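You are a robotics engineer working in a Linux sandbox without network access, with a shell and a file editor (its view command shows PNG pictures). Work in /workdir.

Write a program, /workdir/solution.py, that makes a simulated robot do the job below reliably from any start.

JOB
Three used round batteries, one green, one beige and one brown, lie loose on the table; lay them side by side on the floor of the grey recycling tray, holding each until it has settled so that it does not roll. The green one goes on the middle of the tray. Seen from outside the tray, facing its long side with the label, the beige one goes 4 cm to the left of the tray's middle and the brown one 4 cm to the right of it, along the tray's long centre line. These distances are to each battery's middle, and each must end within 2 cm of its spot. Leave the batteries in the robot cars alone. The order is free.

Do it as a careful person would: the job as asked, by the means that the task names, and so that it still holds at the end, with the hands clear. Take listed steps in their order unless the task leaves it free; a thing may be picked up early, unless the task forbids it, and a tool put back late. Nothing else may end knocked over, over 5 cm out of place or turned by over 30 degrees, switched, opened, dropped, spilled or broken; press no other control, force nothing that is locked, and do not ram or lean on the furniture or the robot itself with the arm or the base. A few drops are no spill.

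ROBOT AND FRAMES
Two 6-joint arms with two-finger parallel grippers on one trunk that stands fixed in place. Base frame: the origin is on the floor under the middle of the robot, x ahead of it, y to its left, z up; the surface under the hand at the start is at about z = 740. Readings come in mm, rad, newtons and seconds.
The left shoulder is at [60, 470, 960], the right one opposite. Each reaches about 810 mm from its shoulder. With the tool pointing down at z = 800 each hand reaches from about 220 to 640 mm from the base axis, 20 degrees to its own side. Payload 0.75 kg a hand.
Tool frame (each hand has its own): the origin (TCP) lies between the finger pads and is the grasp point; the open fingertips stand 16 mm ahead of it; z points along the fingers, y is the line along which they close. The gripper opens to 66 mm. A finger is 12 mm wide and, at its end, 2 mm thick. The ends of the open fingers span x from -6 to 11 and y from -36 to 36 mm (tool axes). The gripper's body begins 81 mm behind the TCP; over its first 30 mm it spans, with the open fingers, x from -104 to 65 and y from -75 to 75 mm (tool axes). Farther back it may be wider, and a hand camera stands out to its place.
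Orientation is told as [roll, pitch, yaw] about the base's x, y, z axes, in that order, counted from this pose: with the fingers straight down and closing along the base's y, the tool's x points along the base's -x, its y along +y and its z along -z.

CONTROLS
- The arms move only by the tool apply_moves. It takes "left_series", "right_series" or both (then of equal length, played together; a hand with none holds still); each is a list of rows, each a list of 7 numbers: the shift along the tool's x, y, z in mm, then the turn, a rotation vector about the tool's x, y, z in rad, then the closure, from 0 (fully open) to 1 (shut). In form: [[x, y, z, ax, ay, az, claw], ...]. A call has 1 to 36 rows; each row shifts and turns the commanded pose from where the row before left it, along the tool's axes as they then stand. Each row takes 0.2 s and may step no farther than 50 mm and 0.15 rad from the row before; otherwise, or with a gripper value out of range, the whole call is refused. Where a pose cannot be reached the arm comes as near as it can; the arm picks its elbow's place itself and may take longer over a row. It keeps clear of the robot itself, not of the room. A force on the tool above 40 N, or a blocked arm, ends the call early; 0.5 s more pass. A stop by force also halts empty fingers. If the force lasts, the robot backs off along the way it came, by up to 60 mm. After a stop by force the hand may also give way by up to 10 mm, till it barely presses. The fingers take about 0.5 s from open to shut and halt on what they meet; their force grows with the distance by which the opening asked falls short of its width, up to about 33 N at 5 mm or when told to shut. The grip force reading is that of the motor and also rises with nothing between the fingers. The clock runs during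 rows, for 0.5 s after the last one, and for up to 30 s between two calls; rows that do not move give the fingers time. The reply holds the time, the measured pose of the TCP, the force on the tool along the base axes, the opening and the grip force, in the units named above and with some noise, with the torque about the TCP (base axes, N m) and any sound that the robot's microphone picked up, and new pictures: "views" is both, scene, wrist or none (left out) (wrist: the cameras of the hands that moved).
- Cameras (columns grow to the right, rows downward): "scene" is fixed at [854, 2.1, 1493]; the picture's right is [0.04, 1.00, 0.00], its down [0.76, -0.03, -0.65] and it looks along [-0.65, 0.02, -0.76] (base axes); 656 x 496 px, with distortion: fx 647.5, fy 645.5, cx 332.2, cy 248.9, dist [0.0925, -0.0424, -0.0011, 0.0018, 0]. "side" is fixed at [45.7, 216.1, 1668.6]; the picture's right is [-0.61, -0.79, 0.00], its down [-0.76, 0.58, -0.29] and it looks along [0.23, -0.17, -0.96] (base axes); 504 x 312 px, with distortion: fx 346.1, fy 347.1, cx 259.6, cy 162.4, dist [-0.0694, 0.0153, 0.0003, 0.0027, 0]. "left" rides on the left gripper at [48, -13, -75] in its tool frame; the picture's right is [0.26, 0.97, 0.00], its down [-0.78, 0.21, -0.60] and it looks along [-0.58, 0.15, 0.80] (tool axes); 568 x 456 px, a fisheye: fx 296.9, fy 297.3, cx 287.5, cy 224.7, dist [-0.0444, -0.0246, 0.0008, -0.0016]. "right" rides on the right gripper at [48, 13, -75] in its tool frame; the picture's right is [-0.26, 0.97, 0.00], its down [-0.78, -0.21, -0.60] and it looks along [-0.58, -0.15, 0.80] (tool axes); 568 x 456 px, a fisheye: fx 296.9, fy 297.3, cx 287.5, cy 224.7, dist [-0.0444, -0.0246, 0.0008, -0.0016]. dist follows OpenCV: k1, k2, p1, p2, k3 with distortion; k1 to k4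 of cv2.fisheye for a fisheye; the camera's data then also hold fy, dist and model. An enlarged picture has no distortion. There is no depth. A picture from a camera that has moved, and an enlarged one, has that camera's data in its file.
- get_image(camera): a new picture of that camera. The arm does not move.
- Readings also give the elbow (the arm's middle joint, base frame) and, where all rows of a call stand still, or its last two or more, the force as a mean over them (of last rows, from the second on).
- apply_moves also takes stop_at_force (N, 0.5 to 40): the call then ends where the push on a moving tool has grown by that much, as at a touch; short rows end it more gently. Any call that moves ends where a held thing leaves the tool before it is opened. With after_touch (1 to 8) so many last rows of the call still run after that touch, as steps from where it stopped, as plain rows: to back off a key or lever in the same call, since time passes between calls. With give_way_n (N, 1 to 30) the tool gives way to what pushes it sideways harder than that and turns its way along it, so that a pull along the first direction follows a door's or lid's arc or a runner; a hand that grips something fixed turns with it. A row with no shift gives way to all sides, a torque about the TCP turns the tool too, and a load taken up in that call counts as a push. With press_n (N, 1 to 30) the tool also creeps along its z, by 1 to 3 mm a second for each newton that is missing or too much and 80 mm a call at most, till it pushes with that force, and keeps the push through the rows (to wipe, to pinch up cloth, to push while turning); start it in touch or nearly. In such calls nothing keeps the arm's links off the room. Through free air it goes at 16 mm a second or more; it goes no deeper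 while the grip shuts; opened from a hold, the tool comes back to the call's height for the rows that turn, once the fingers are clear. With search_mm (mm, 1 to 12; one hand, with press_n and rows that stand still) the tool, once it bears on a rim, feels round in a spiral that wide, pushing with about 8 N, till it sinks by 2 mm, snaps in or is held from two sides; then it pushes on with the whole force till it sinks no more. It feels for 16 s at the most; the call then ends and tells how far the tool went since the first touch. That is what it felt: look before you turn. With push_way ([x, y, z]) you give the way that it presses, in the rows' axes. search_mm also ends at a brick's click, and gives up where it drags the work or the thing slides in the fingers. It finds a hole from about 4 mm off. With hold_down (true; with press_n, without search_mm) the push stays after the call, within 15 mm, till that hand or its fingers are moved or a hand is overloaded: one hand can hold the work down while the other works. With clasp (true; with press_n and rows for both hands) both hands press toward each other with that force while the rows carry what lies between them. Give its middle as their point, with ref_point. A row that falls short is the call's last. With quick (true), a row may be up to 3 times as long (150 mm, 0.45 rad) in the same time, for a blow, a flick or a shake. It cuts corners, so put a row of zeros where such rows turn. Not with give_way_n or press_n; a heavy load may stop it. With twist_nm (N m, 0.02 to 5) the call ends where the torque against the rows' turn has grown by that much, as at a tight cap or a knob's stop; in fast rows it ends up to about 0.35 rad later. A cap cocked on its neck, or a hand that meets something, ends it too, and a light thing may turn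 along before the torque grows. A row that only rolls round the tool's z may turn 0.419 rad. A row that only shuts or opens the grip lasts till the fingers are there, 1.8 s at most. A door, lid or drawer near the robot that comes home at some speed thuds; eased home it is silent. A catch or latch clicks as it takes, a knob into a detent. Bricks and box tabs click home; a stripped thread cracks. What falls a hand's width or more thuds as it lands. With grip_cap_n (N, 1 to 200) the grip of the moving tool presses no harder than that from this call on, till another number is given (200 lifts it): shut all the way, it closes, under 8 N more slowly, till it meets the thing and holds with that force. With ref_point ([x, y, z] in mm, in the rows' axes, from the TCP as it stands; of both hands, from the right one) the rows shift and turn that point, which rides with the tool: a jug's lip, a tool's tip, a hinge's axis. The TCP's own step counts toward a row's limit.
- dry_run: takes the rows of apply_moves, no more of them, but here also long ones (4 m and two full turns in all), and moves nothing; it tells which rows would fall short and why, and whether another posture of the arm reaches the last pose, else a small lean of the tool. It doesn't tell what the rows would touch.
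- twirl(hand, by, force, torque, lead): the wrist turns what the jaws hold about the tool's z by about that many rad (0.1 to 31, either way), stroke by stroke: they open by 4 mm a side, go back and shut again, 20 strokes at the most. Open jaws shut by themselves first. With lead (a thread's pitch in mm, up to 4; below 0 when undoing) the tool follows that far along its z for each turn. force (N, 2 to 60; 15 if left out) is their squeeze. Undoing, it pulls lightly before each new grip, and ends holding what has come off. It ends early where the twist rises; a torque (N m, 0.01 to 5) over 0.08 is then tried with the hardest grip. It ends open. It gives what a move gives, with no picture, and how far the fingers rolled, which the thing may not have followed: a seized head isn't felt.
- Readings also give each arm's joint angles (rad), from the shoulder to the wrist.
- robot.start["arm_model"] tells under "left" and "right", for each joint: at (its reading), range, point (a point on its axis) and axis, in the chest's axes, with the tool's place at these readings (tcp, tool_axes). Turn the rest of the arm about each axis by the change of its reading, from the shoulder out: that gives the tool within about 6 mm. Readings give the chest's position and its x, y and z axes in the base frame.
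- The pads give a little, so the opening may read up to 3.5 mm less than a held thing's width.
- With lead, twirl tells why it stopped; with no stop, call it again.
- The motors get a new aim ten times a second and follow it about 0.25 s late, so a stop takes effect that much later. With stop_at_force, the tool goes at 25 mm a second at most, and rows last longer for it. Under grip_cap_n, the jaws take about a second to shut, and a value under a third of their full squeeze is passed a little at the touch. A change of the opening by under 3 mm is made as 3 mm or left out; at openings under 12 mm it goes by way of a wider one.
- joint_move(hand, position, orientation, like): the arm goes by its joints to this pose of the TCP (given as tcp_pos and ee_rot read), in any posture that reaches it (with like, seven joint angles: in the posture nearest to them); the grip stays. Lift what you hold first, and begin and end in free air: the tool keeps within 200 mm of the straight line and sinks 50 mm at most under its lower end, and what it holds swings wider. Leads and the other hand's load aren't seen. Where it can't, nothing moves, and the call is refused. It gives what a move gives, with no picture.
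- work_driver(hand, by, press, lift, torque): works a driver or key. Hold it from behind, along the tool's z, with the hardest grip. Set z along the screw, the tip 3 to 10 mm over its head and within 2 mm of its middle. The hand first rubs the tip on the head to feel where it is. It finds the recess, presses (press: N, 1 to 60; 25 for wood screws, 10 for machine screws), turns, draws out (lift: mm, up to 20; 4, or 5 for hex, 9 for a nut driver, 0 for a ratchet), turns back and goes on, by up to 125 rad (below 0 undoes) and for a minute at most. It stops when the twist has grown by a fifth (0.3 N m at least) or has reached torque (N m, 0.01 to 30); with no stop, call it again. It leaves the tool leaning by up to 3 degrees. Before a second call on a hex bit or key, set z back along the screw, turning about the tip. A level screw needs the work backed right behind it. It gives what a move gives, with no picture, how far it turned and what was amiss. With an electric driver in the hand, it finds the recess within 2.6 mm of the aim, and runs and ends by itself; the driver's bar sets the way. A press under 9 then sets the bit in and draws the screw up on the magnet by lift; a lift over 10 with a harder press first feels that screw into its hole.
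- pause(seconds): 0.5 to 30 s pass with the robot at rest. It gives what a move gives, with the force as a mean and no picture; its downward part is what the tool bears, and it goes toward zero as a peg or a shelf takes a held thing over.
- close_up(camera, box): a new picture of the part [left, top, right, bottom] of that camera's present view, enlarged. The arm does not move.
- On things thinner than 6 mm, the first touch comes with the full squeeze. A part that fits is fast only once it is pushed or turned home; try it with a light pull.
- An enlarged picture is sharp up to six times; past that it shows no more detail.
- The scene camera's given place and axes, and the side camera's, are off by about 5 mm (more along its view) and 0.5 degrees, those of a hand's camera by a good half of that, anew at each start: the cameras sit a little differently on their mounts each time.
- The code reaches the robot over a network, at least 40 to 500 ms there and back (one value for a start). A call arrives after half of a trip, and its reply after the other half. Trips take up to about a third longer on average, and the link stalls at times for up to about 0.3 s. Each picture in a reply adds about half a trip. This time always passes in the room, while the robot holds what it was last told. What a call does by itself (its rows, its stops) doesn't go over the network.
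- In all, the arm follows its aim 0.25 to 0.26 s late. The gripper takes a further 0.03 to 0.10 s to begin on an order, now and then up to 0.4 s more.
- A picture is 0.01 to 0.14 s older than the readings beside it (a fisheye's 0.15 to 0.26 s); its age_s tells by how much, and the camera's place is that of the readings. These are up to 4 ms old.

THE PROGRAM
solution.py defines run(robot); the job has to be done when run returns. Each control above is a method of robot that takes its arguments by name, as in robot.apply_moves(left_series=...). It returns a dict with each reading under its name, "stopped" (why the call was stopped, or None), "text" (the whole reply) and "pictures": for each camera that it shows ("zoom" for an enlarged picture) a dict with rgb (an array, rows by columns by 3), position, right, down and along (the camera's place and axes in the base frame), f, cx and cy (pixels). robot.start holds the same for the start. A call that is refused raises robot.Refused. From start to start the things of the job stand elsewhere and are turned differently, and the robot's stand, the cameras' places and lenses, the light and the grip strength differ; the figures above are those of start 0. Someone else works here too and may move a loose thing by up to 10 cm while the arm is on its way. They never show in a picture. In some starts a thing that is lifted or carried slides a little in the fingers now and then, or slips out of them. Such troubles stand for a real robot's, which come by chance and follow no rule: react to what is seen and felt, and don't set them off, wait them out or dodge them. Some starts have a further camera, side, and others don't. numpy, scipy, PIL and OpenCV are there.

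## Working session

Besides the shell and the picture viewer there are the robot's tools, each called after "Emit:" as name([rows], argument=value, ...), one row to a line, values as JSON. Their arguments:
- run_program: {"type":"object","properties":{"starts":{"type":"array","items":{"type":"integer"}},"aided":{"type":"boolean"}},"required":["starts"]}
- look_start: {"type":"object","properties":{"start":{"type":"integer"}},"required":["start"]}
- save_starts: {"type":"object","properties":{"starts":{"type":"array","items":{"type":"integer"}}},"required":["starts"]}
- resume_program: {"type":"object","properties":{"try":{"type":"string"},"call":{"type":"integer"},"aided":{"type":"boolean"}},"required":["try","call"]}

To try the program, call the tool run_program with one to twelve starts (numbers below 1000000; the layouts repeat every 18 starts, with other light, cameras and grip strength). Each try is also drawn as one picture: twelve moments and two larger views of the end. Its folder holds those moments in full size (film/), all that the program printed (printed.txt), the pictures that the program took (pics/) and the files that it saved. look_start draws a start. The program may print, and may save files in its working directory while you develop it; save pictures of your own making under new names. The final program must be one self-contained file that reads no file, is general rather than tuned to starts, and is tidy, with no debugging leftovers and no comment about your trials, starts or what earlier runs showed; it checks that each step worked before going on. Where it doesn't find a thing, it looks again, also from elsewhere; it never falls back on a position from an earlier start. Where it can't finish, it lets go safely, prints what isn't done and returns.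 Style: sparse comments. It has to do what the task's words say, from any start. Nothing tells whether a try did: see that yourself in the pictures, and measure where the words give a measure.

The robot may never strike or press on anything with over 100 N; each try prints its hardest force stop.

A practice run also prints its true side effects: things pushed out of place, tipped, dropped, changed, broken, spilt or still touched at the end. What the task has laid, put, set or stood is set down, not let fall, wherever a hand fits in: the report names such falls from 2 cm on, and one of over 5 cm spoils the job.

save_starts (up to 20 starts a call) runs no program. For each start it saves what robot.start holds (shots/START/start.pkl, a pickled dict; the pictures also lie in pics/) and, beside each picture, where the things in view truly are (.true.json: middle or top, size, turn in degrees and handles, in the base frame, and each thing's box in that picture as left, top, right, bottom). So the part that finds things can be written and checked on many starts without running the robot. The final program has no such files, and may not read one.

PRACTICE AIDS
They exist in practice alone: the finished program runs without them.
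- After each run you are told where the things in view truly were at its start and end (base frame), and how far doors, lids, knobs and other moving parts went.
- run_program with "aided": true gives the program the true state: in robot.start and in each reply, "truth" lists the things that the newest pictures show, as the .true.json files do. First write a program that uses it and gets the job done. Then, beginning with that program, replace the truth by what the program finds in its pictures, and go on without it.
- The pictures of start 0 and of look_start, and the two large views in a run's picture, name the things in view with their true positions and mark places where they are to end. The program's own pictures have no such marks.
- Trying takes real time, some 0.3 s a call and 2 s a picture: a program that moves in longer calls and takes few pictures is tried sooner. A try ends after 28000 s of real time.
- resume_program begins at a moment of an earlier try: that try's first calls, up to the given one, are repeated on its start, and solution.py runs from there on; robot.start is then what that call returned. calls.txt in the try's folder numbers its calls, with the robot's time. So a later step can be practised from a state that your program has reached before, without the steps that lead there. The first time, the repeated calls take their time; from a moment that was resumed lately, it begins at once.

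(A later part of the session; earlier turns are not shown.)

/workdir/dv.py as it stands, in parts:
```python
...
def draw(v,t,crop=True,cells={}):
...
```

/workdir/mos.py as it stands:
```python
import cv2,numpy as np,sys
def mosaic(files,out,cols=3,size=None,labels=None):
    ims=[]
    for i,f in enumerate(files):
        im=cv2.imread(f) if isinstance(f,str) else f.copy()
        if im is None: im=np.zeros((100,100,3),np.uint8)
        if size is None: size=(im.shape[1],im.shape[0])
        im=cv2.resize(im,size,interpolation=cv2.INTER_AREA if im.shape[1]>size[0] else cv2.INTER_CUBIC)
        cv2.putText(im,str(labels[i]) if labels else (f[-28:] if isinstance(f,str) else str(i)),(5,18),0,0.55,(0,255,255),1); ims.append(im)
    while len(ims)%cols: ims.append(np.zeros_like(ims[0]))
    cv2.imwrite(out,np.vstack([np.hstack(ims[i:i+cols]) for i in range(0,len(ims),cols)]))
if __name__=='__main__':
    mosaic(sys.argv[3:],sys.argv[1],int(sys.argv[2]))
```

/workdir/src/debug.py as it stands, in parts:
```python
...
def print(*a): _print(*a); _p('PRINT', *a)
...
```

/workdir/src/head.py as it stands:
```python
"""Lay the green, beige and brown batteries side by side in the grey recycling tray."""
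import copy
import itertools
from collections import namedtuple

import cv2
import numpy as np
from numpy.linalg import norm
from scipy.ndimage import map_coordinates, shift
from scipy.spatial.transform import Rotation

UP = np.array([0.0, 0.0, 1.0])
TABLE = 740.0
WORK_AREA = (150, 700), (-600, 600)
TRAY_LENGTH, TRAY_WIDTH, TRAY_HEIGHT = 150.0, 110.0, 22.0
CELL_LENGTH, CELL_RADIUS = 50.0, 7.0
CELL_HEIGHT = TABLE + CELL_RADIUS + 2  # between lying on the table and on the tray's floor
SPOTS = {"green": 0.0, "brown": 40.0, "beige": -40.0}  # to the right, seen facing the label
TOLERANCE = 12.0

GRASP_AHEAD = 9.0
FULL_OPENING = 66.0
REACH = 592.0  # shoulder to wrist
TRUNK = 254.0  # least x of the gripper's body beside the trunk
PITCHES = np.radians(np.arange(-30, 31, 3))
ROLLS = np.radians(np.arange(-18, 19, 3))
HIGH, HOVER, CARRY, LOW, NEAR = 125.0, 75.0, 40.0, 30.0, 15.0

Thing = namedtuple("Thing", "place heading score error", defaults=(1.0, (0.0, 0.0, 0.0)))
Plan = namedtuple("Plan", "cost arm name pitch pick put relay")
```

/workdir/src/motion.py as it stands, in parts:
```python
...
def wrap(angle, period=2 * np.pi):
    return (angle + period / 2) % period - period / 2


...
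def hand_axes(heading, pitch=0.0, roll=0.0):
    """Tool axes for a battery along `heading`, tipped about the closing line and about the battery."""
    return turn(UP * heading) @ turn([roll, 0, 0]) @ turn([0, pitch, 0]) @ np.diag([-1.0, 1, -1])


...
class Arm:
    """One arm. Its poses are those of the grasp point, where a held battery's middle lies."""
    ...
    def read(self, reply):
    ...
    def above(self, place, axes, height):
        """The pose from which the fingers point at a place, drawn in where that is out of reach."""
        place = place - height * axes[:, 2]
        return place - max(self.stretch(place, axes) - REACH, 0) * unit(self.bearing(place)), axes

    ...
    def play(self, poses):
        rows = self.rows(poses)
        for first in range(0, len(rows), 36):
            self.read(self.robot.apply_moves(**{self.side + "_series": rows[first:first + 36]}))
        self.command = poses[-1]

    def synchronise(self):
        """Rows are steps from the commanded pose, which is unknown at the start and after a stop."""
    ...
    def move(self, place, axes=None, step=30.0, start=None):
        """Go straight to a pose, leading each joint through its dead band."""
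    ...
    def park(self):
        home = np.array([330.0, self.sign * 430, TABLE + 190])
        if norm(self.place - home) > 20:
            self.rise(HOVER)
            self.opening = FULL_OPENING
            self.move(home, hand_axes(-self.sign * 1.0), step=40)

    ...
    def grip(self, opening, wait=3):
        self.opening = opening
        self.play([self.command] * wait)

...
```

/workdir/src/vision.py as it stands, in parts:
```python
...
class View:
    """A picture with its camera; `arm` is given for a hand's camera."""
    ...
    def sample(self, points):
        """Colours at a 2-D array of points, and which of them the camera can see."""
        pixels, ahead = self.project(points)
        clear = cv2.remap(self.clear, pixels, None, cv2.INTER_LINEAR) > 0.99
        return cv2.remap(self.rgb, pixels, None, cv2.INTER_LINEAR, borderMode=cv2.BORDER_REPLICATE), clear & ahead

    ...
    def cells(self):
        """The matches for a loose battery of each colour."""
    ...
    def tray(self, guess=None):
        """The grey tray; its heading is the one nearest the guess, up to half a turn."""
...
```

Emit:
run_program(starts=[0,8,14])

```text
start 0: the program ran to its end; ended at 393 s after 304 calls; force stops 2, the hardest at 49 N; side effects: none; picture: runs/011_start0/film.png
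truly, at the start (base frame, mm): rechargeable battery middle [395.0, -143.0, 747.0], turned -90.0 degrees; grey recycling tray floor top [369.0, 47.0, 742.0], turned 64.0 degrees; alkaline battery middle [301.0, 274.0, 747.0], turned -90.0 degrees; alkaline battery middle [513.0, -189.0, 747.0], turned -90.0 degrees; grey recycling tray middle [369.0, 47.0, 751.0], turned 64.0 degrees; pliers middle [577.0, 137.0, 748.0], turned -98.0 degrees; marker pen middle [580.0, 317.0, 749.0], turned -70.0 degrees; empty tape core middle [585.0, -98.0, 749.0], turned -90.0 degrees; tester plunger middle [625.0, -166.0, 759.0], slid to -0.0 (shut 0.0, open 8.0); battery tester middle [625.0, -208.0, 753.0], turned -90.0 degrees; insulating tape middle [640.0, -33.0, 749.0], turned -90.0 degrees; cross screwdriver middle [575.0, 487.0, 755.0], turned -78.0 degrees
truly, at the end (base frame, mm): rechargeable battery middle [373.0, 55.0, 751.0], turned 154.0 degrees; grey recycling tray floor top [375.0, 50.0, 742.0], turned 64.0 degrees; alkaline battery middle [353.0, 14.0, 751.0], turned -26.0 degrees; alkaline battery middle [383.0, 87.0, 751.0], turned -24.0 degrees; cross screwdriver middle [575.0, 487.0, 755.0], turned -78.0 degrees; sponge middle [485.0, -640.0, 756.0]; marker pen middle [580.0, 317.0, 749.0], turned -70.0 degrees; blue battery tray middle [605.0, -450.0, 751.0], turned -90.0 degrees; kitchen scale middle [460.0, 740.0, 749.0], turned -90.0 degrees; sprung charger contact middle [599.0, -687.0, 760.0], slid to -0.0 (shut 0.0, open 3.0); pliers middle [577.0, 137.0, 748.0], turned -98.0 degrees; battery tester middle [625.0, -208.0, 753.0], turned -90.0 degrees; grey recycling tray middle [375.0, 50.0, 751.0], turned 64.0 degrees; tester plunger middle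 [625.0, -166.0, 759.0], slid to -0.0 (shut 0.0, open 8.0); charger lid middle [624.0, -705.0, 772.0], turned to -0.0 degrees (shut 0.0, open 105.0); battery charger middle [620.0, -705.0, 754.0], turned -90.0 degrees
truly, parts that move: tester plunger slides from 0 (shut) to 8 (open) mm: -0 at the start, -0 to -0 on the way, -0 at the end; kitchen scale tare button slides from 0 (shut) to 2 (open) mm: -0 at the start, -0 to -0 on the way, -0 at the end; charger lid turns from 0 (shut) to 105 (open) degrees: -0 at the start, -0 to -0 on the way, -0 at the end; test wheel turns from 0 (shut) to 360 (open) degrees: -0 at the start, -0 to -0 on the way, -0 at the end; drive wheel turns from 0 (shut) to 360 (open) degrees: -0 at the start, -0 to -0 on the way, -0 at the end; sprung charger contact slides from 0 (shut) to 3 (open) mm: -0 at the start, -0 to -0 on the way, -0 at the end
Setback: the left arm was stopped: stopped in row 1 (left hand): the force on the tool passed its limit at 49 N (the readings are from after the stop); the commanded pose is now the measured one
Setback: the left arm was stopped: stopped in row 3 (left hand): the force on the tool passed its limit at 40 N (the readings are from after the stop); the commanded pose is now the measured one
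All three batteries are laid.

start 8: the program ran to its end; ended at 342 s after 174 calls; force stops 0; side effects: none; picture: runs/011_start8/film.png
truly, at the start (base frame, mm): rechargeable battery middle [265.0, -183.0, 747.0], turned -90.0 degrees; grey recycling tray floor top [341.0, 168.0, 742.0], turned 5.0 degrees; alkaline battery middle [241.0, 239.0, 747.0], turned -90.0 degrees; alkaline battery middle [345.0, -107.0, 747.0], turned -90.0 degrees; marker pen middle [480.0, 349.0, 749.0], turned -70.0 degrees; grey recycling tray middle [341.0, 168.0, 751.0], turned 5.0 degrees; pliers middle [477.0, 169.0, 748.0], turned -98.0 degrees; empty tape core middle [485.0, -66.0, 749.0], turned -90.0 degrees; cross screwdriver middle [475.0, 519.0, 755.0], turned -78.0 degrees; tester plunger middle [525.0, -134.0, 759.0], slid to -0.0 (shut 0.0, open 8.0); insulating tape middle [540.0, -1.0, 749.0], turned -90.0 degrees; battery tester middle [525.0, -176.0, 753.0], turned -90.0 degrees; computer power plug middle [701.0, 312.0, 744.0], turned -54.0 degrees; jumper wire middle [771.0, 327.0, 810.0]
truly, at the end (base frame, mm): rechargeable battery middle [265.0, -183.0, 747.0], turned -90.0 degrees; grey recycling tray floor top [341.0, 168.0, 742.0], turned 5.0 degrees; alkaline battery middle [241.0, 239.0, 747.0], turned -90.0 degrees; alkaline battery middle [345.0, -107.0, 747.0], turned -90.0 degrees; cross screwdriver middle [475.0, 519.0, 755.0], turned -78.0 degrees; marker pen middle [480.0, 349.0, 749.0], turned -70.0 degrees; blue battery tray middle [505.0, -450.0, 751.0], turned -90.0 degrees; sponge middle [385.0, -640.0, 756.0]; grey recycling tray middle [341.0, 168.0, 751.0], turned 5.0 degrees; pliers middle [477.0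, 169.0, 748.0], turned -98.0 degrees; sprung charger contact middle [499.0, -687.0, 760.0], slid to -0.0 (shut 0.0, open 3.0); kitchen scale middle [360.0, 740.0, 749.0], turned -90.0 degrees; battery tester middle [525.0, -176.0, 753.0], turned -90.0 degrees; charger lid middle [524.0, -705.0, 772.0], turned to -0.0 degrees (shut 0.0, open 105.0); battery charger middle [520.0, -705.0, 754.0], turned -90.0 degrees; iron cord middle [633.0, -575.0, 748.0]
truly, parts that move: tester plunger slides from 0 (shut) to 8 (open) mm: -0 at the start, -0 to -0 on the way, -0 at the end; kitchen scale tare button slides from 0 (shut) to 2 (open) mm: -0 at the start, -0 to -0 on the way, -0 at the end; test wheel turns from 0 (shut) to 360 (open) degrees: -0 at the start, -0 to -0 on the way, -0 at the end; charger lid turns from 0 (shut) to 105 (open) degrees: -0 at the start, -0 to -0 on the way, -0 at the end; sprung charger contact slides from 0 (shut) to 3 (open) mm: -0 at the start, -0 to -0 on the way, -0 at the end
Setback: the tray is not where it seemed to be
Setback: the tray is not where it seemed to be
Setback: the tray is not where it seemed to be
Setback: the tray is not where it seemed to be
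Setback: the tray is not where it seemed to be
Setback: the tray is not where it seemed to be
Setback: the tray is not where it seemed to be
Setback: the tray is not where it seemed to be
Setback: the tray is not where it seemed to be
Setback: the tray is not where it seemed to be
Setback: the tray is not where it seemed to be
Setback: the tray is not where it seemed to be
Setback: the tray is not where it seemed to be
Setback: the tray is not where it seemed to be
Setback: the tray is not where it seemed to be
Setback: the tray is not where it seemed to be
Setback: the tray is not where it seemed to be
Setback: the tray is not where it seemed to be
Setback: the tray is not where it seemed to be
Setback: the tray is not where it seemed to be
Not done: not seen on its spot in the tray: green, brown, beige.

start 14: the program ran to its end; ended at 240 s after 126 calls; force stops 0; side effects: none; picture: runs/011_start14/film.png
truly, at the start (base frame, mm): rechargeable battery middle [304.0, -241.0, 747.0], turned -90.0 degrees; grey recycling tray floor top [318.0, -59.0, 742.0], turned 128.0 degrees; alkaline battery middle [412.0, 126.0, 747.0], turned -90.0 degrees; alkaline battery middle [376.0, -328.0, 747.0], turned -90.0 degrees; empty tape core middle [485.0, -255.0, 749.0], turned -90.0 degrees; tester plunger middle [525.0, -323.0, 759.0], slid to -0.0 (shut 0.0, open 8.0); battery tester middle [525.0, -365.0, 753.0], turned -90.0 degrees; insulating tape middle [540.0, -190.0, 749.0], turned -90.0 degrees; grey recycling tray middle [318.0, -59.0, 751.0], turned 128.0 degrees; pliers middle [477.0, -20.0, 748.0], turned -98.0 degrees; marker pen middle [480.0, 160.0, 749.0], turned -70.0 degrees; blue battery tray middle [505.0, -500.0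, 751.0], turned -90.0 degrees; test wheel middle [655.0, -426.0, 790.0], turned to -0.0 degrees (shut 0.0, open 360.0); motor test rig middle [675.0, -400.0, 770.0], turned -90.0 degrees; drive wheel middle [731.0, -189.0, 773.0], turned to -0.0 degrees (shut 0.0, open 360.0); test lead middle [737.0, -404.0, 771.0]
truly, at the end (base frame, mm): rechargeable battery middle [304.0, -241.0, 747.0], turned -90.0 degrees; grey recycling tray floor top [318.0, -59.0, 742.0], turned 128.0 degrees; alkaline battery middle [412.0, 126.0, 747.0], turned -90.0 degrees; alkaline battery middle [376.0, -328.0, 747.0], turned -90.0 degrees; cross screwdriver middle [475.0, 330.0, 755.0], turned -77.0 degrees; blue battery tray middle [505.0, -500.0, 751.0], turned -90.0 degrees; battery tester middle [525.0, -365.0, 753.0], turned -90.0 degrees; tester plunger middle [525.0, -323.0, 759.0], slid to -0.0 (shut 0.0, open 8.0); empty tape core middle [485.0, -255.0, 749.0], turned -90.0 degrees; sponge middle [385.0, -690.0, 756.0]; test wheel middle [655.0, -426.0, 790.0], turned to -0.0 degrees (shut 0.0, open 360.0); marker pen middle [480.0, 160.0, 749.0], turned -70.0 degrees; insulating tape middle [540.0, -190.0, 749.0], turned -90.0 degrees; motor test rig middle [675.0, -400.0, 770.0], turned -90.0 degrees; sprung charger contact middle [499.0, -737.0, 760.0], slid to -0.0 (shut 0.0, open 3.0); practice board middle [660.0, -540.0, 744.0], turned -82.0 degrees
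truly, parts that move: tester plunger slides from 0 (shut) to 8 (open) mm: -0 at the start, -0 to -0 on the way, -0 at the end; test wheel turns from 0 (shut) to 360 (open) degrees: -0 at the start, -0 to -0 on the way, -0 at the end; drive wheel turns from 0 (shut) to 360 (open) degrees: -0 at the start, -0 to -0 on the way, -0 at the end; kitchen scale tare button slides from 0 (shut) to 2 (open) mm: -0 at the start, -0 to -0 on the way, -0 at the end; charger lid turns from 0 (shut) to 105 (open) degrees: -0 at the start, -0 to -0 on the way, -0 at the end; sprung charger contact slides from 0 (shut) to 3 (open) mm: -0 at the start, -0 to -0 on the way, -0 at the end
Setback: the tray's label could not be made out
Setback: the tray's label could not be made out
Setback: the tray's label could not be made out
Not done: not seen on its spot in the tray: green, brown, beige.
```

```bash
cd /workdir; cut -c1-230 runs/011_start0/debug.txt; head -12 runs/011_start8/debug.txt | cut -c1-230; cut -c1-230 runs/011_start14/debug.txt | head -20
```

```text
[9] survey {'tray': '[365.6  45.2] 64d s0.87', 'green': '[ 392.9 -146.6] 91d s0.93', 'brown': '[ 509.9 -194.2] 92d s0.72', 'beige': '[298.5 271.1] 90d s0.88'} set()
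[9] vote None 0.36 [[0.0, 0.0], [0.49, 5.18]] [372.3  47.7] 65d s0.86
[9] vote None 0.00 [[0.03, 1.17], [0.0, 0.0]] [365.4  45.6] 64d s0.89
[20]   #2 tray [368.8  59.1] 59d s0.79 [1.8 0.7 6.5]
[20] vote left 1.00 [[-0.02, 15.3], [0.0, 0.0]] [368.8  59.1] 59d s0.79
[20] PLAN ('beige', 'left', np.float64(0.0), 0, array([ 0., -0.]), -90, array([ 0., -0.]), -31, None)
[23]   #3 at [299.7 268.7 825.6] err [ 1.3 -2.5  1.6] gap 66 {'beige': '[299.  280.6] 89d s0.99 off[-11.9  -0.9]'} 
[23]   #4 at [299.7 268.7 825.6] err [ 1.3 -2.5  1.6] gap 66 {'beige': '[299.  280.8] 89d s0.98 off[-12.1  -0.9]'} 
[27]   #5 at [299.8 279.4 780. ] err [ 0.8 -1.4  1. ] gap 30 {'beige': '[323.4 214.9] 90d s0.82 off[64.4 23.8]'} 
[27]   #6 at [299.8 279.4 780. ] err [ 0.8 -1.4  1. ] gap 30 {'beige': '[323.4 214.8] 90d s0.81 off[64.5 23.8]'} 
[33]   #7 at [324.2 213.4 824.8] err [ 0.8 -1.4  0.8] gap 30 {'beige': '[326.2 217. ] 88d s0.99 off[-3.7  1.8]'} 
[33]   #8 at [324.2 213.4 824.8] err [ 0.8 -1.4  0.8] gap 30 {'beige': '[326.  217.1] 88d s0.99 off[-3.8  1.7]'} 
[37]   #9 at [327.8 216.8 778.7] err [ 1.8 -0.3 -0.3] gap 36 {'beige': '[327.5 214.5] 88d s0.99 off[ 2.3 -0.2]'} 
[37]   #10 at [327.8 216.8 778.7] err [ 1.8 -0.3 -0.3] gap 36 {'beige': '[327.5 214.6] 88d s0.99 off[ 2.2 -0.3]'} 
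[52]   touch [329.  212.3 748.6] err [ 1.6 -2.3  7.1] gap 36.8
[52]   #11 at [329.  212.3 748.6] err [ 1.6 -2.3  7.1] gap 37 {'beige': '[330.3 210.5] 85d s0.87 off[1.6 1.4]'} 
[53] PRINT Setback: the left arm was stopped: stopped in row 1 (left hand): the force on the tool passed its limit at 49 N (the readings are from after the stop); the commanded pose is now the measured one
[71]   touch [328.3 212.9 748.1] err [-0.8  0.6  4.5] gap 12.9
[86] survey {'tray': '[368.8  59.1] 59d s0.79', 'green': '[ 392.9 -146.6] 91d s0.93', 'brown': '[ 509.9 -194.2] 92d s0.72', 'beige': '[327.5 214.6] 88d s0.99'} set()
[86] PLAN ('beige', 'left', np.float64(0.0), 0, array([ 0., -0.]), -92, array([ 0., -0.]), -31, None)
[90]   #14 at [328.2 210.4 826. ] err [ 0.7 -4.1  2. ] gap 66 {'beige': '[321.3 218.1] 88d s0.98 off[-7.5 -7.2]'} 
[90]   #15 at [328.2 210.4 826. ] err [ 0.7 -4.1  2. ] gap 66 {'beige': '[321.3 218.1] 88d s0.98 off[-7.4 -7.2]'} 
[94]   #16 at [320.9 217.2 780. ] err [-0.4 -0.8  1. ] gap 36 {'beige': '[322.7 214.9] 88d s0.99 off[2.3 1.9]'} 
[94]   #17 at [320.9 217.2 780. ] err [-0.4 -0.8  1. ] gap 36 {'beige': '[322.7 214.6] 88d s0.99 off[2.6 1.9]'} 
[109]   touch [323.5 213.6 748.5] err [ 0.8 -1.   4.5] gap 36.1
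[109]   #18 at [323.5 213.6 748.5] err [ 0.8 -1.   4.5] gap 36 {'beige': '[325.2 211.3] 84d s0.82 off[2.1 1.9]'} 
[111]   shut [321.6 213.5 748.6] gap 12.9
[117]   #19 tray [372.3  53.7] 63d s0.83 [-1.4 -1.9 -2.4]
[118]   #20 tray [373.2  52.9] 63d s0.83 [-1.8 -1.4 -1.7]
[129]   touch [355.9  16.8 755.7] err [ 1.  -0.6  6.7] gap 12.9
[140]   #21 tray [375.5  57.8] 63d s0.83 [-1.1 -1.6 -2.1]
[140]   #21 at [356.3  17.4 836.9] err [ 1.4  0.1 -2.1] gap 66 {'beige': '[355.2  20.6] 153d s0.98 off[-2.3  2.3]'} {'beige'}
[140]   #22 tray [375.1  57.6] 63d s0.84 [-1.2 -1.5 -2.2]
[140]   #22 at [356.3  17.4 836.9] err [ 1.4  0.1 -2.1] gap 66 {'beige': '[354.9  20.4] 153d s0.98 off[-2.6  2. ]'} {'beige'}
[145] survey {'tray': '[375.1  57.6] 63d s0.84', 'green': '[ 392.9 -146.6] 91d s0.93', 'brown': '[ 509.9 -194.2] 92d s0.72', 'beige': '[354.9  20.4] 153d s0.98'} {'beige'}
[145] PLAN ('green', 'right', np.float64(2.6), -3, array([3., 0.]), 91, array([ 6.6, -6.8]), -27, None)
[150]   #25 at [ 392.5 -150.   821. ] err [-0.5  0.5 -2.9] gap 66 {'green': '[ 393.1 -136.5] 90d s0.99 off[-13.5   0.7]', 'brown': '[ 507.9 -180.5] 90d s0.92 off[ 30.9 115.3]'} {'beige'}
[150]   #26 at [ 392.5 -150.   821. ] err [-0.5  0.5 -2.9] gap 66 {'green': '[ 393.2 -136.7] 90d s0.99 off[-13.3   0.8]', 'brown': '[ 507.8 -180.5] 90d s0.92 off[ 30.3 115.4]'} {'beige'}
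[154]   #27 at [ 393.4 -137.4  776.6] err [ 0.1  0.8 -2.3] gap 36 {'green': '[ 392.8 -136.8] 90d s0.98 off[-0.7 -0.5]', 'brown': '[ 506.5 -179.5] 90d s0.87 off[ 41.6 113.3]'} {'beige'}
[154]   #28 at [ 393.4 -137.4  776.6] err [ 0.1  0.8 -2.3] gap 36 {'green': '[ 392.8 -136.7] 91d s0.98 off[-0.8 -0.5]', 'brown': '[ 506.5 -179.6] 90d s0.87 off[ 42.1 113.2]'} {'beige'}
[169]   touch [ 393.4 -134.8  747.9] err [0.5 1.5 6.4] gap 35.2
[169]   #29 at [ 393.4 -134.8  747.9] err [0.5 1.5 6.4] gap 35 {'green': '[ 392.6 -136.8] 90d s0.89 off[ 2.  -0.8]', 'brown': '[ 504.4 -175.1] 83d s0.30 off[ 26.7 115.1]'} {'beige'}
[171]   shut [ 394.  -133.5  747.9] gap 12.9
[179]   #30 tray [373.3  50.6] 65d s0.73 [0. 0. 4.]
[181]   #31 tray [374.2  52.5] 65d s0.73 [ 1.3 -0.6  4.1]
[191]   touch [376.2  56.1 753.3] err [1.9 3.5 4.3] gap 12.9
[203]   #32 tray [374.5  49.8] 65d s0.80 [ 0.4 -0.9  3.1]
[203]   #32 at [364.7  41.3 834. ] err [ 0.6 -0.4 -3.8] gap 66 {'green': '[377.4  56.4] 155d s0.89 off[ 5.2 19.1]', 'beige': '[356.4  14.7] 155d s0.98 off[  3.8 -27.6]'} {'green', 'beige'}
[203]   #33 tray [374.2  49.7] 65d s0.80 [ 0.2 -0.7  3.1]
[203]   #33 at [364.7  41.3 834. ] err [ 0.6 -0.4 -3.8] gap 66 {'green': '[377.3  56.4] 155d s0.88 off[ 5.1 19. ]', 'beige': '[356.3  14.5] 155d s0.98 off[  3.7 -27.8]'} {'green', 'beige'}
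[210] survey {'tray': '[374.2  49.7] 65d s0.80', 'brown': '[ 509.9 -194.2] 92d s0.72', 'beige': '[356.3  14.5] 155d s0.98', 'green': '[377.3  56.4] 155d s0.88'} {'green', 'beige'}
[210] PLAN ('brown', 'right', np.float64(7.1), 0, array([ 0., -0.]), 92, array([ 0., -0.]), 120, '[342. -96.] 120d s1.00')
[215]   #36 at [ 510.2 -193.4  821.2] err [ 0.3  0.8 -2.8] gap 66 {'brown': '[ 511.  -184.5] 92d s0.93 off[-8.9  1.1]'} {'green', 'beige'}
[215]   #37 at [ 510.2 -193.4  821.2] err [ 0.3  0.8 -2.8] gap 66 {'brown': '[ 510.8 -184.1] 91d s0.94 off[-9.3  0.9]'} {'green', 'beige'}
[218]   #38 at [ 510.1 -184.   773.7] err [-0.8  0.1 -5.3] gap 36 {} {'green', 'beige'}
[218]   #39 at [ 510.1 -184.   773.7] err [-0.8  0.1 -5.3] gap 36 {} {'green', 'beige'}
[223]   #40 at [ 509.1 -183.9  819. ] err [-1.7  0.2 -5. ] gap 66 {'brown': '[ 511.1 -184.2] 91d s0.95 off[0.3 2. ]'} {'green', 'beige'}
[223]   #41 at [ 509.1 -183.9  819. ] err [-1.7  0.2 -5. ] gap 66 {'brown': '[ 510.9 -184.9] 93d s0.92 off[1.1 1.7]'} {'green', 'beige'}
[227]   #42 at [ 509.8 -184.8  773.8] err [-1.1  0.1 -5.2] gap 36 {} {'green', 'beige'}
[227]   #43 at [ 509.8 -184.8  773.8] err [-1.1  0.1 -5.2] gap 36 {} {'green', 'beige'}
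[232]   #44 at [ 510.3 -183.9  820.1] err [-0.6  1.  -3.9] gap 66 {'brown': '[ 511.2 -184.2] 91d s0.94 off[0.3 0.8]'} {'green', 'beige'}
[232]   #45 at [ 510.3 -183.9  820.1] err [-0.6  1.  -3.9] gap 66 {'brown': '[ 511.2 -184.1] 91d s0.95 off[0.2 0.8]'} {'green', 'beige'}
[235]   #46 at [ 510.9 -184.   774.5] err [-0.3  0.1 -4.5] gap 36 {} {'green', 'beige'}
[235]   #47 at [ 510.9 -184.   774.5] err [-0.3  0.1 -4.5] gap 36 {} {'green', 'beige'}
[240]   #48 at [ 510.1 -184.1  821. ] err [-1.1 -0.  -3. ] gap 66 {'brown': '[ 511.2 -184.2] 91d s0.94 off[0.1 1.1]'} {'green', 'beige'}
[240]   #49 at [ 510.1 -184.1  821. ] err [-1.1 -0.  -3. ] gap 66 {'brown': '[ 510.8 -184.6] 92d s0.94 off[0.5 0.7]'} {'green', 'beige'}
[244]   #50 at [ 509.  -184.8  774.4] err [-1.9 -0.2 -4.6] gap 36 {'brown': '[ 509.7 -187.1] 94d s0.55 off[2.3 0.6]'} {'green', 'beige'}
[244]   #51 at [ 509.  -184.8  774.4] err [-1.9 -0.2 -4.6] gap 36 {'brown': '[ 509.5 -187.5] 95d s0.63 off[2.7 0.3]'} {'green', 'beige'}
[259]   touch [ 508.4 -187.5  747.2] err [-1.1 -0.1  5.7] gap 34.6
[259]   #52 at [ 508.4 -187.5  747.2] err [-1.1 -0.1  5.7] gap 35 {'brown': '[ 509.7 -185.9] 92d s0.64 off[-1.6  1.4]'} {'green', 'beige'}
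[261]   shut [ 510.4 -188.   747. ] gap 12.9
[280]   touch [343.2 -93.2 747.5] err [1.2 2.8 6. ] gap 12.9
[293]   #53 at [343.5 -94.8 835.1] err [ 1.5  1.2 -3.9] gap 66 {'brown': '[340.1 -90.6] 120d s0.95 off[-5.4 -0.8]'} {'green', 'beige'}
[293]   #54 at [343.5 -94.8 835.1] err [ 1.5  1.2 -3.9] gap 66 {'brown': '[340.  -90.5] 120d s0.96 off[-5.5 -0.9]'} {'green', 'beige'}
[298] survey {'tray': '[374.2  49.7] 65d s0.80', 'beige': '[356.3  14.5] 155d s0.98', 'green': '[377.3  56.4] 155d s0.88', 'brown': '[340.  -90.5] 120d s0.96'} {'green', 'beige'}
[298] PLAN ('brown', 'left', np.float64(1.8), -15, array([-13. ,  -7.5]), -60, array([ -6.4, -13.6]), -25, None)
[304]   #57 at [329.2 -71.6 818.2] err [-1.1  2.1 -3.3] gap 66 {'brown': '[347.8 -90.8] 120d s0.94 off[26.   6.4]', 'beige': '[361.6  25.4] 153d s0.70 off[-15.9 100.9]'} {'green', 'beige'}
[304]   #58 at [329.2 -71.6 818.2] err [-1.1  2.1 -3.3] gap 66 {'brown': '[347.6 -90.3] 121d s0.94 off[25.5  6.2]', 'beige': '[361.5  25.8] 153d s0.68 off[-15.3 101.4]'} {'green', 'beige'}
[308]   #59 at [343.6 -83.4 776.3] err [-0.1  0.2 -1.7] gap 36 {'brown': '[350.1 -94.5] 120d s0.92 off[12.9 -0. ]'} {'green', 'beige'}
[308]   #60 at [343.6 -83.4 776.3] err [-0.1  0.2 -1.7] gap 36 {'brown': '[349.4 -93.9] 120d s0.91 off[12.  -0.2]'} {'green', 'beige'}
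[320] PRINT Setback: the left arm was stopped: stopped in row 3 (left hand): the force on the tool passed its limit at 40 N (the readings are from after the stop); the commanded pose is now the measured one
[329] survey {'tray': '[374.2  49.7] 65d s0.80', 'beige': '[356.3  14.5] 155d s0.98', 'green': '[377.3  56.4] 155d s0.88', 'brown': '[349.4 -93.9] 120d s0.91'} {'green', 'beige'}
[329] PLAN ('brown', 'left', np.float64(2.2), -15, array([-13. ,  -7.5]), -60, array([ -6.4, -13.6]), -25, None)
[335]   #63 at [338.9 -75.7 818. ] err [-0.8  1.4 -3.4] gap 66 {'brown': '[347.6 -90.4] 121d s0.86 off[17.1  0. ]', 'beige': '[365.7  23.3] 153d s0.40 off[-21.9 100.2]'} {'green', 'beige'}
[335]   #64 at [338.9 -75.7 818. ] err [-0.8  1.4 -3.4] gap 66 {'brown': '[347.7 -90.3] 120d s0.86 off[17.1  0.2]', 'beige': '[365.9  23.5] 153d s0.37 off[-20.3 100.8]'} {'green', 'beige'}
[338]   #65 at [343.  -83.  775.1] err [-0.8  0.6 -2.9] gap 36 {'brown': '[349.  -93.8] 121d s0.89 off[12.3 -0.3]'} {'green', 'beige'}
[338]   #66 at [343.  -83.  775.1] err [-0.8  0.6 -2.9] gap 36 {'brown': '[349.  -93.5] 120d s0.92 off[12.1 -0. ]'} {'green', 'beige'}
[342]   #67 at [344.2 -86.1 775.5] err [-1.   0.7 -2.5] gap 36 {'brown': '[349.2 -93.5] 120d s0.90 off[8.9 0.7]'} {'green', 'beige'}
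[342]   #68 at [344.2 -86.1 775.5] err [-1.   0.7 -2.5] gap 36 {'brown': '[349.3 -93.7] 120d s0.90 off[9.2 0.6]'} {'green', 'beige'}
[356]   touch [350.4 -95.9 750.2] err [ 0.4 -1.   6. ] gap 35.7
[356]   #69 at [350.4 -95.9 750.2] err [ 0.4 -1.   6. ] gap 36 {'brown': '[350.5 -95. ] 120d s0.86 off[-0.6  0.5]'} {'green', 'beige'}
[358]   shut [355.6 -92.9 750.1] gap 12.9
[363]   #70 tray [373.7  53.1] 64d s0.71 [-3.2 -0.7  0.2]
[375]   touch [394.3  85.3 752.6] err [ 2.4 -3.4  6. ] gap 12.9
[386]   #71 tray [371.7  60.2] 64d s0.69 [-1.6  1.3  0.6]
[386]   #71 at [369.6  98.4 837.8] err [-0.5 -0.4  1.9] gap 66 {'green': '[377.5  60.3] 153d s0.93 off[ 24.3 -30.4]', 'brown': '[387.9  91.4] 157d s0.97 off[19.6  0.7]', 'beige': '[356.   18.3] 154d s1.00 off[ 23.4 -77.9]'} {'brow
[386]   #72 tray [371.5  60.2] 64d s0.70 [-1.6  1.4  0.6]
[386]   #72 at [369.6  98.4 837.8] err [-0.5 -0.4  1.9] gap 66 {'green': '[377.4  60.2] 153d s0.93 off[ 24.2 -30.6]', 'brown': '[387.9  91.2] 157d s0.93 off[19.7  0.6]', 'beige': '[355.9  18.2] 154d s1.00 off[ 23.4 -77.9]'} {'brow
[392] survey {'tray': '[371.5  60.2] 64d s0.70', 'beige': '[355.9  18.2] 154d s1.00', 'green': '[377.4  60.2] 153d s0.93', 'brown': '[387.9  91.2] 157d s0.93'} {'brown', 'green', 'beige'}
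[392] PRINT All three batteries are laid.
[10] survey {'tray': '[346.3 167.3] 5d s0.88', 'green': '[ 268.5 -181.8] 87d s0.98', 'brown': '[ 345.7 -112. ] 93d s0.88', 'beige': '[245.  235.5] 90d s0.94'} set()
[10] vote None 0.00 [[0.0, 0.0], [0.0, 0.0]] [346.1 167.3] 5d s0.89
[10] vote None 0.00 [[0.0, 0.0], [0.0, 0.0]] [340.8 166.7] 5d s0.84
[20] FORGET tray [346.3 167.3] 5d s0.88
[20]   #2 tray [317.5 182.5] -7d s0.83 [2.4 0.  0.6]
[20] PRINT Setback: the tray is not where it seemed to be
[20] survey {'green': '[ 268.5 -181.8] 87d s0.98', 'brown': '[ 345.7 -112. ] 93d s0.88', 'beige': '[245.  235.5] 90d s0.94', 'tray': '[317.5 182.5] -7d s0.83'} set()
[20] vote None 0.00 [[0.0, 0.0], [0.0, 0.0]] [340.9 166.7] 5d s0.84
[30]   #5 tray [317.1 180.7] -7d s0.79 [3.7 0.1 7.4]
[30] vote left 0.00 [[0.0, 0.0], [0.0, 0.0]] [317.1 180.7] -7d s0.79
[45] FORGET tray [317.1 180.7] -7d s0.79
[45]   #6 tray [356.7 153.1] -0d s0.82 [ 0.1 -1.6  3. ]
[10] survey {'tray': '[320.5 -64. ] -53d s0.88', 'green': '[ 299.4 -235.6] 90d s0.92', 'brown': '[ 370.9 -321. ] 87d s0.94', 'beige': '[404.8 128. ] 92d s0.94'} set()
[10] vote None -0.33 [[0.42, 5.01], [0.0, 0.0]] [314.4 -55.3] -52d s0.89
[10] vote None 0.00 [[0.0, 0.0], [0.0, 0.0]] [320.6 -64.1] -53d s0.90
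[24]   #2 tray [327.4 -40.3] -56d s0.87 [-1.2 -2.3  2.9]
[24] vote left 0.00 [[0.0, 0.0], [0.0, 0.0]] [327.4 -40.3] -56d s0.87
[34] FORGET tray [327.4 -40.3] -56d s0.87
[34]   #3 tray [304.8 -74. ] -50d s0.78 [-0.2  0.2 -3.3]
[34] vote right 0.00 [[0.0, 0.0], [0.0, 0.0]] [304.8 -74. ] -50d s0.78
[34] FORGET tray [304.8 -74. ] -50d s0.78
[34] PRINT Setback: the tray's label could not be made out
[34] survey {'green': '[ 299.4 -235.6] 90d s0.92', 'brown': '[ 370.9 -321. ] 87d s0.94', 'beige': '[404.8 128. ] 92d s0.94'} set()
[34] SEARCH
[112] survey {'green': '[ 299.4 -235.6] 90d s0.92', 'brown': '[ 370.9 -321. ] 87d s0.94', 'beige': '[404.8 128. ] 92d s0.94', 'tray': '[320.7 -64.2] -53d s0.90'} set()
[112] vote None -0.33 [[0.41, 5.01], [0.0, 0.0]] [314.4 -55.4] -52d s0.89
[112] vote None 0.00 [[0.0, 0.0], [0.0, 0.0]] [320.6 -64.2] -53d s0.90
[126]   #32 tray [327.4 -40.4] -56d s0.88 [-1.2 -2.2  2.8]
[126] vote left 0.00 [[0.0, 0.0], [0.0, 0.0]] [327.4 -40.4] -56d s0.88
[137] FORGET tray [327.4 -40.4] -56d s0.88
[137]   #33 tray [305.4 -74.1] -50d s0.77 [-0.3  0.2 -3. ]
[137] vote right 0.00 [[0.0, 0.0], [0.0, 0.0]] [305.4 -74.1] -50d s0.77
```

```bash
cd /workdir && cat > tv.py <<'EOF'
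import pickle,sys,time,types
exec(open('src/head.py').read()+open('src/motion.py').read()+open('src/vision.py').read())
from ov import truth
np.set_printoptions(precision=1,suppress=True,linewidth=200)
def named(T):
    B={('green' if t['name'][0]=='r' else 'beige' if t['centre'][1]>100 else 'brown'):t for t in T if t['name'] in('alkaline battery','rechargeable battery')}
    return B,[t for t in T if t['name']=='grey recycling tray'][0]
def views(s):
    d=pickle.load(open(f'shots/{s}/start.pkl','rb'));rb=types.SimpleNamespace(start=d)
    return {c:View(p,Arm(rb,c) if c in('left','right') else None) for c,p in d['pictures'].items()}
def best(v): return {n:max(l,key=lambda c:c.score) for n,l in v.cells().items() if l}
def one(s):
    B,tr=named(truth(s));out=[]
    for c,v in views(s).items():
        if c in('left','right'): continue
        F=v.cells();t=v.tray()
        for n in B:
            vis=v.sample(np.array([[B[n]['centre']]]))[1].all()
            for f in F[n]: out.append((s,c,n,norm((f.place-B[n]['centre'])[:2]),np.degrees(wrap(f.heading-np.pi/2,np.pi)),f.score,f.place))
            if vis and not F[n]: out.append((s,c,n,np.nan,np.nan,0,None))
        if t: out.append((s,c,'tray',norm((t.place-tr['centre'])[:2]),np.degrees(wrap(t.heading-np.radians(tr['yaw']),np.pi)),t.score,t.place))
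        else: out.append((s,c,'tray',np.nan,np.nan,0,None))
    return out
if __name__=='__main__':
    from multiprocessing import Pool
    cv2.setNumThreads(1)
    t0=time.time();R=sum(Pool(2).map(one,range(int(sys.argv[1]),int(sys.argv[2]))),[]);print(time.time()-t0)
    for cams in(['scene'],['side']):
        for n in('green','brown','beige','tray'):
            r=[x for x in R if x[1] in cams and x[2]==n];e=np.array([x[3:6] for x in r]);ok=e[:,0]<30
            print(cams,n,ok.sum(),'err',np.percentile(e[ok,0],[50,90,100]),'yaw',np.percentile(abs(e[ok,1]),[50,90,100]),'score',100*np.percentile(e[ok,2],[0,10,50]),'miss',[x[0] for x in r if np.isnan(x[3])])
            for x in r:
                if x[3]>30 or abs(x[4])>15: print('    BAD',x[:3],np.array(x[3:5]),round(x[5],2),x[6])
EOF
cat > lg.py <<'EOF'
import pickle,sys,types,glob
from dv import *
def load(run):
    L=pickle.load(open(glob.glob(f'runs/{run}/log.pkl')[0],'rb'))
    for e in L:
        if e[2]['rgb'].ndim<3: e[2]['rgb']=cv2.imdecode(e[2]['rgb'],1)
    return L
def mkview(e):
    tag,cam,pic,truth,arms=e
    arm=None
    if cam in arms:
        p,a,g=arms[cam];arm=types.SimpleNamespace(place=p,axes=a,gap=g,side=cam)
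    return View(pic,arm)
if __name__=='__main__':
    ims=[];lab=[]
    for a in sys.argv[1:]:
        run,idx=a.split(':');L=load(run)
        for i in map(int,idx.split(',')):
            v=mkview(L[i]);t=v.tray();f=best(v);print(run,i,L[i][1],v.white,t and (t.place[:2],round(np.degrees(t.heading)),round(t.score,2),np.degrees(t.error[:2]),round(t.error[2])),{n:round(c.score,2) for n,c in f.items()})
            ims.append(draw(v,t,False,f));lab.append(f'{run} {i}')
    mosaic(ims,'/tmp/a.png',min(4,len(ims)),labels=lab)
EOF
export OMP_NUM_THREADS=1 OPENBLAS_NUM_THREADS=1; python lg.py 011_start8:2,5,6 011_start14:2,3 011_start0:38,50,70; sed -n 18,40p runs/011_start0/calls.txt | cut -c1-260
```

```text
011_start8 2 left [209.8 212.3 205.2] (array([317.9, 182.3]), -7, np.float64(0.82), array([ 2.7, -0.1]), 2) {}
011_start8 5 left [204.2 206.6 199.8] (array([317.2, 180.6]), -7, np.float64(0.79), array([3.8, 0.1]), 8) {}
011_start8 6 left [212.8 214.4 206.8] (array([356.7, 153.1]), 0, np.float64(0.82), array([ 0.1, -1.6]), 3) {'beige': np.float64(1.0)}
011_start14 2 left [167.1 158.8 149.7] (array([327.2, -40.5]), -56, np.float64(0.87), array([-1.2, -2.3]), 3) {'green': np.float64(0.6)}
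011_start14 3 right [190.7 182.8 175.5] (array([305.2, -74. ]), -50, np.float64(0.79), array([-0.2,  0.1]), -3) {'green': np.float64(0.97), 'brown': np.float64(0.34), 'beige': np.float64(0.3)}
011_start0 38 right [172.  163.8 157.4] None {}
011_start0 50 right [180.2 171.6 164.9] None {'brown': np.float64(0.55)}
011_start0 70 left [237.9 226.2 217. ] (array([373.6,  53.1]), 64, np.float64(0.71), array([-3.2, -0.7]), 0) {'green': np.float64(0.95), 'beige': np.float64(0.98)}
18 26.9 s get_image
19 28.3 s pause
20 28.4 s get_image
21 30.8 s apply_moves
22 32.8 s apply_moves
23 32.9 s get_image
24 34.3 s pause
25 34.4 s get_image
26 36.8 s apply_moves
27 36.9 s get_image
28 38.2 s pause
29 38.4 s get_image
30 39.9 s apply_moves
31 41.2 s apply_moves
32 42.4 s apply_moves
33 43.6 s apply_moves
34 44.8 s apply_moves
35 46.1 s apply_moves
36 47.3 s apply_moves
37 48.5 s apply_moves
38 49.7 s apply_moves
39 51.0 s apply_moves
40 52.0 s apply_moves
```

View /tmp/a.png

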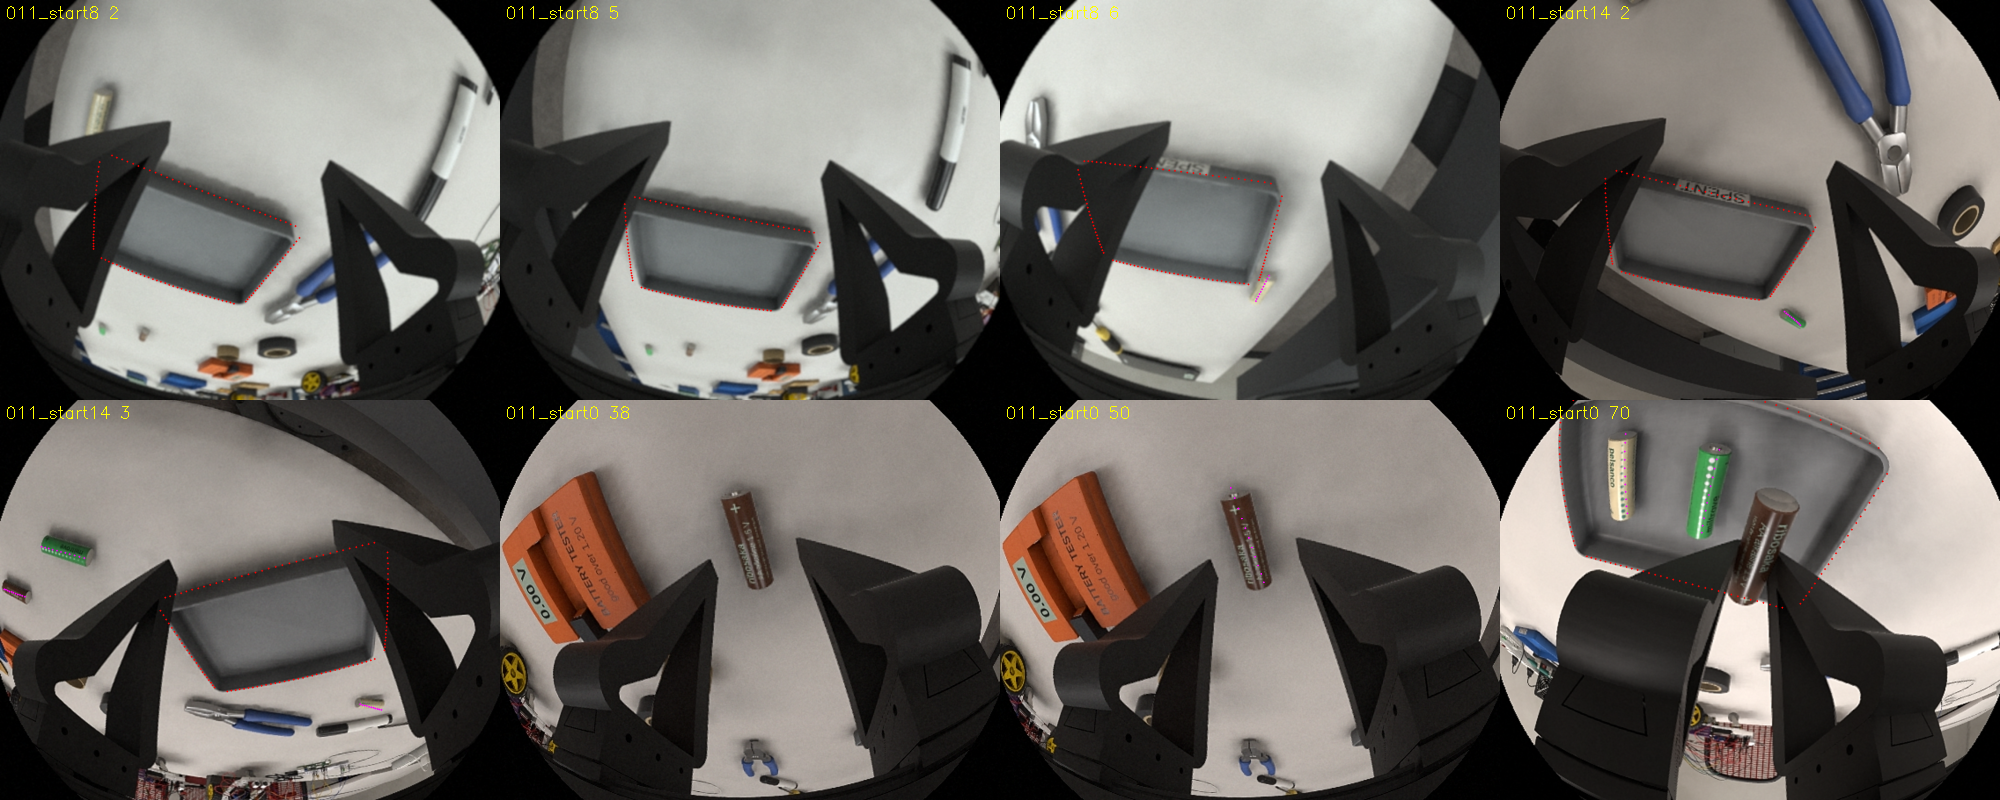

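```bash
cd /workdir && cat > src/exp4.py <<'EOF'
np.set_printoptions(precision=1,suppress=True,linewidth=200)
F=open('debug.txt','w')
def run(robot):
    arms={s:Arm(robot,s) for s in('left','right')}
    rd=Arm.read
    def read(self,reply):
        self.force=np.array(reply[self.side+'_force']);self.t=reply['t'];self.keys=reply;rd(self,reply)
    Arm.read=read
    for a in arms.values(): a.synchronise();a.park()
    def rep(tag,a): print(tag.ljust(7),f'{a.t:.1f}','at',a.place,'cmd',a.command[0]-a.place,'F',a.force,f'gap {a.gap:.1f}',file=F,flush=True)
    for side,p,pitch in(('left',[330,210],0),('right',[345,-90],0),('left',[350,-95],-15)):
        a=arms[side];a.opening=36;p=np.r_[p,747.];R=hand_axes(-a.sign*1.3,np.radians(pitch))
        try:
            a.move(*a.above(p,R,70));a.move(*a.above(p,R,30),step=15);rep('low',a);a.move(*a.above(p,R,9),step=8);rep('near',a)
            f0=a.force[2];C=[]
            for _ in range(22):
                C.append(a.command);a.move(a.aim[0]+1.25*R[:,2],start=a.aim);rep('down',a)
                if abs(a.force[2]-f0)>20: break
            for c in C[::-1][:9]:
                a.play([c]*3);rep('back',a)
            a.grip(0,5);rep('shut',a);a.grip(36,5);rep('open',a)
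        except Setback as e: print(e,file=F)
        a.park()
    print([k for k in a.keys if 'force' in k],a.keys['text'],file=F,flush=True)
EOF
cat src/head.py src/motion.py src/exp4.py > solution.py
```

```text
(no output)
```

Emit:
run_program(starts=[0], aided=true)

```text
start 0: the program ran to its end; ended at 107 s after 64 calls; force stops 2, the hardest at 40 N; side effects: none; picture: runs/012_start0/film.png
truly, at the start (base frame, mm): rechargeable battery middle [395.0, -143.0, 747.0], turned -90.0 degrees; grey recycling tray floor top [369.0, 47.0, 742.0], turned 64.0 degrees; alkaline battery middle [301.0, 274.0, 747.0], turned -90.0 degrees; alkaline battery middle [513.0, -189.0, 747.0], turned -90.0 degrees; grey recycling tray middle [369.0, 47.0, 751.0], turned 64.0 degrees; pliers middle [577.0, 137.0, 748.0], turned -98.0 degrees; marker pen middle [580.0, 317.0, 749.0], turned -70.0 degrees; empty tape core middle [585.0, -98.0, 749.0], turned -90.0 degrees; tester plunger middle [625.0, -166.0, 759.0], slid to -0.0 (shut 0.0, open 8.0); battery tester middle [625.0, -208.0, 753.0], turned -90.0 degrees; insulating tape middle [640.0, -33.0, 749.0], turned -90.0 degrees; cross screwdriver middle [575.0, 487.0, 755.0], turned -78.0 degrees
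truly, at the end (base frame, mm): rechargeable battery middle [395.0, -143.0, 747.0], turned -90.0 degrees; grey recycling tray floor top [369.0, 47.0, 742.0], turned 64.0 degrees; alkaline battery middle [301.0, 274.0, 747.0], turned -90.0 degrees; alkaline battery middle [513.0, -189.0, 747.0], turned -90.0 degrees; cross screwdriver middle [575.0, 487.0, 755.0], turned -78.0 degrees; sponge middle [485.0, -640.0, 756.0]; kitchen scale tare button middle [374.0, 685.0, 759.0], slid to -0.0 (shut 0.0, open 2.0); marker pen middle [580.0, 317.0, 749.0], turned -70.0 degrees; blue battery tray middle [605.0, -450.0, 751.0], turned -90.0 degrees; kitchen scale middle [460.0, 740.0, 749.0], turned -90.0 degrees; sprung charger contact middle [599.0, -687.0, 760.0], slid to -0.0 (shut 0.0, open 3.0); battery tester middle [625.0, -208.0, 753.0], turned -90.0 degrees; pliers middle [577.0, 137.0, 748.0], turned -98.0 degrees; grey recycling tray middle [369.0, 47.0, 751.0], turned 64.0 degrees; charger lid middle [624.0, -705.0, 772.0], turned to -0.0 degrees (shut 0.0, open 105.0); tester plunger middle [625.0, -166.0, 759.0], slid to -0.0 (shut 0.0, open 8.0)
truly, parts that move: tester plunger slides from 0 (shut) to 8 (open) mm: -0 at the start, -0 to -0 on the way, -0 at the end; kitchen scale tare button slides from 0 (shut) to 2 (open) mm: -0 at the start, -0 to -0 on the way, -0 at the end; sprung charger contact slides from 0 (shut) to 3 (open) mm: -0 at the start, -0 to -0 on the way, -0 at the end; charger lid turns from 0 (shut) to 105 (open) degrees: -0 at the start, -0 to -0 on the way, -0 at the end
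```

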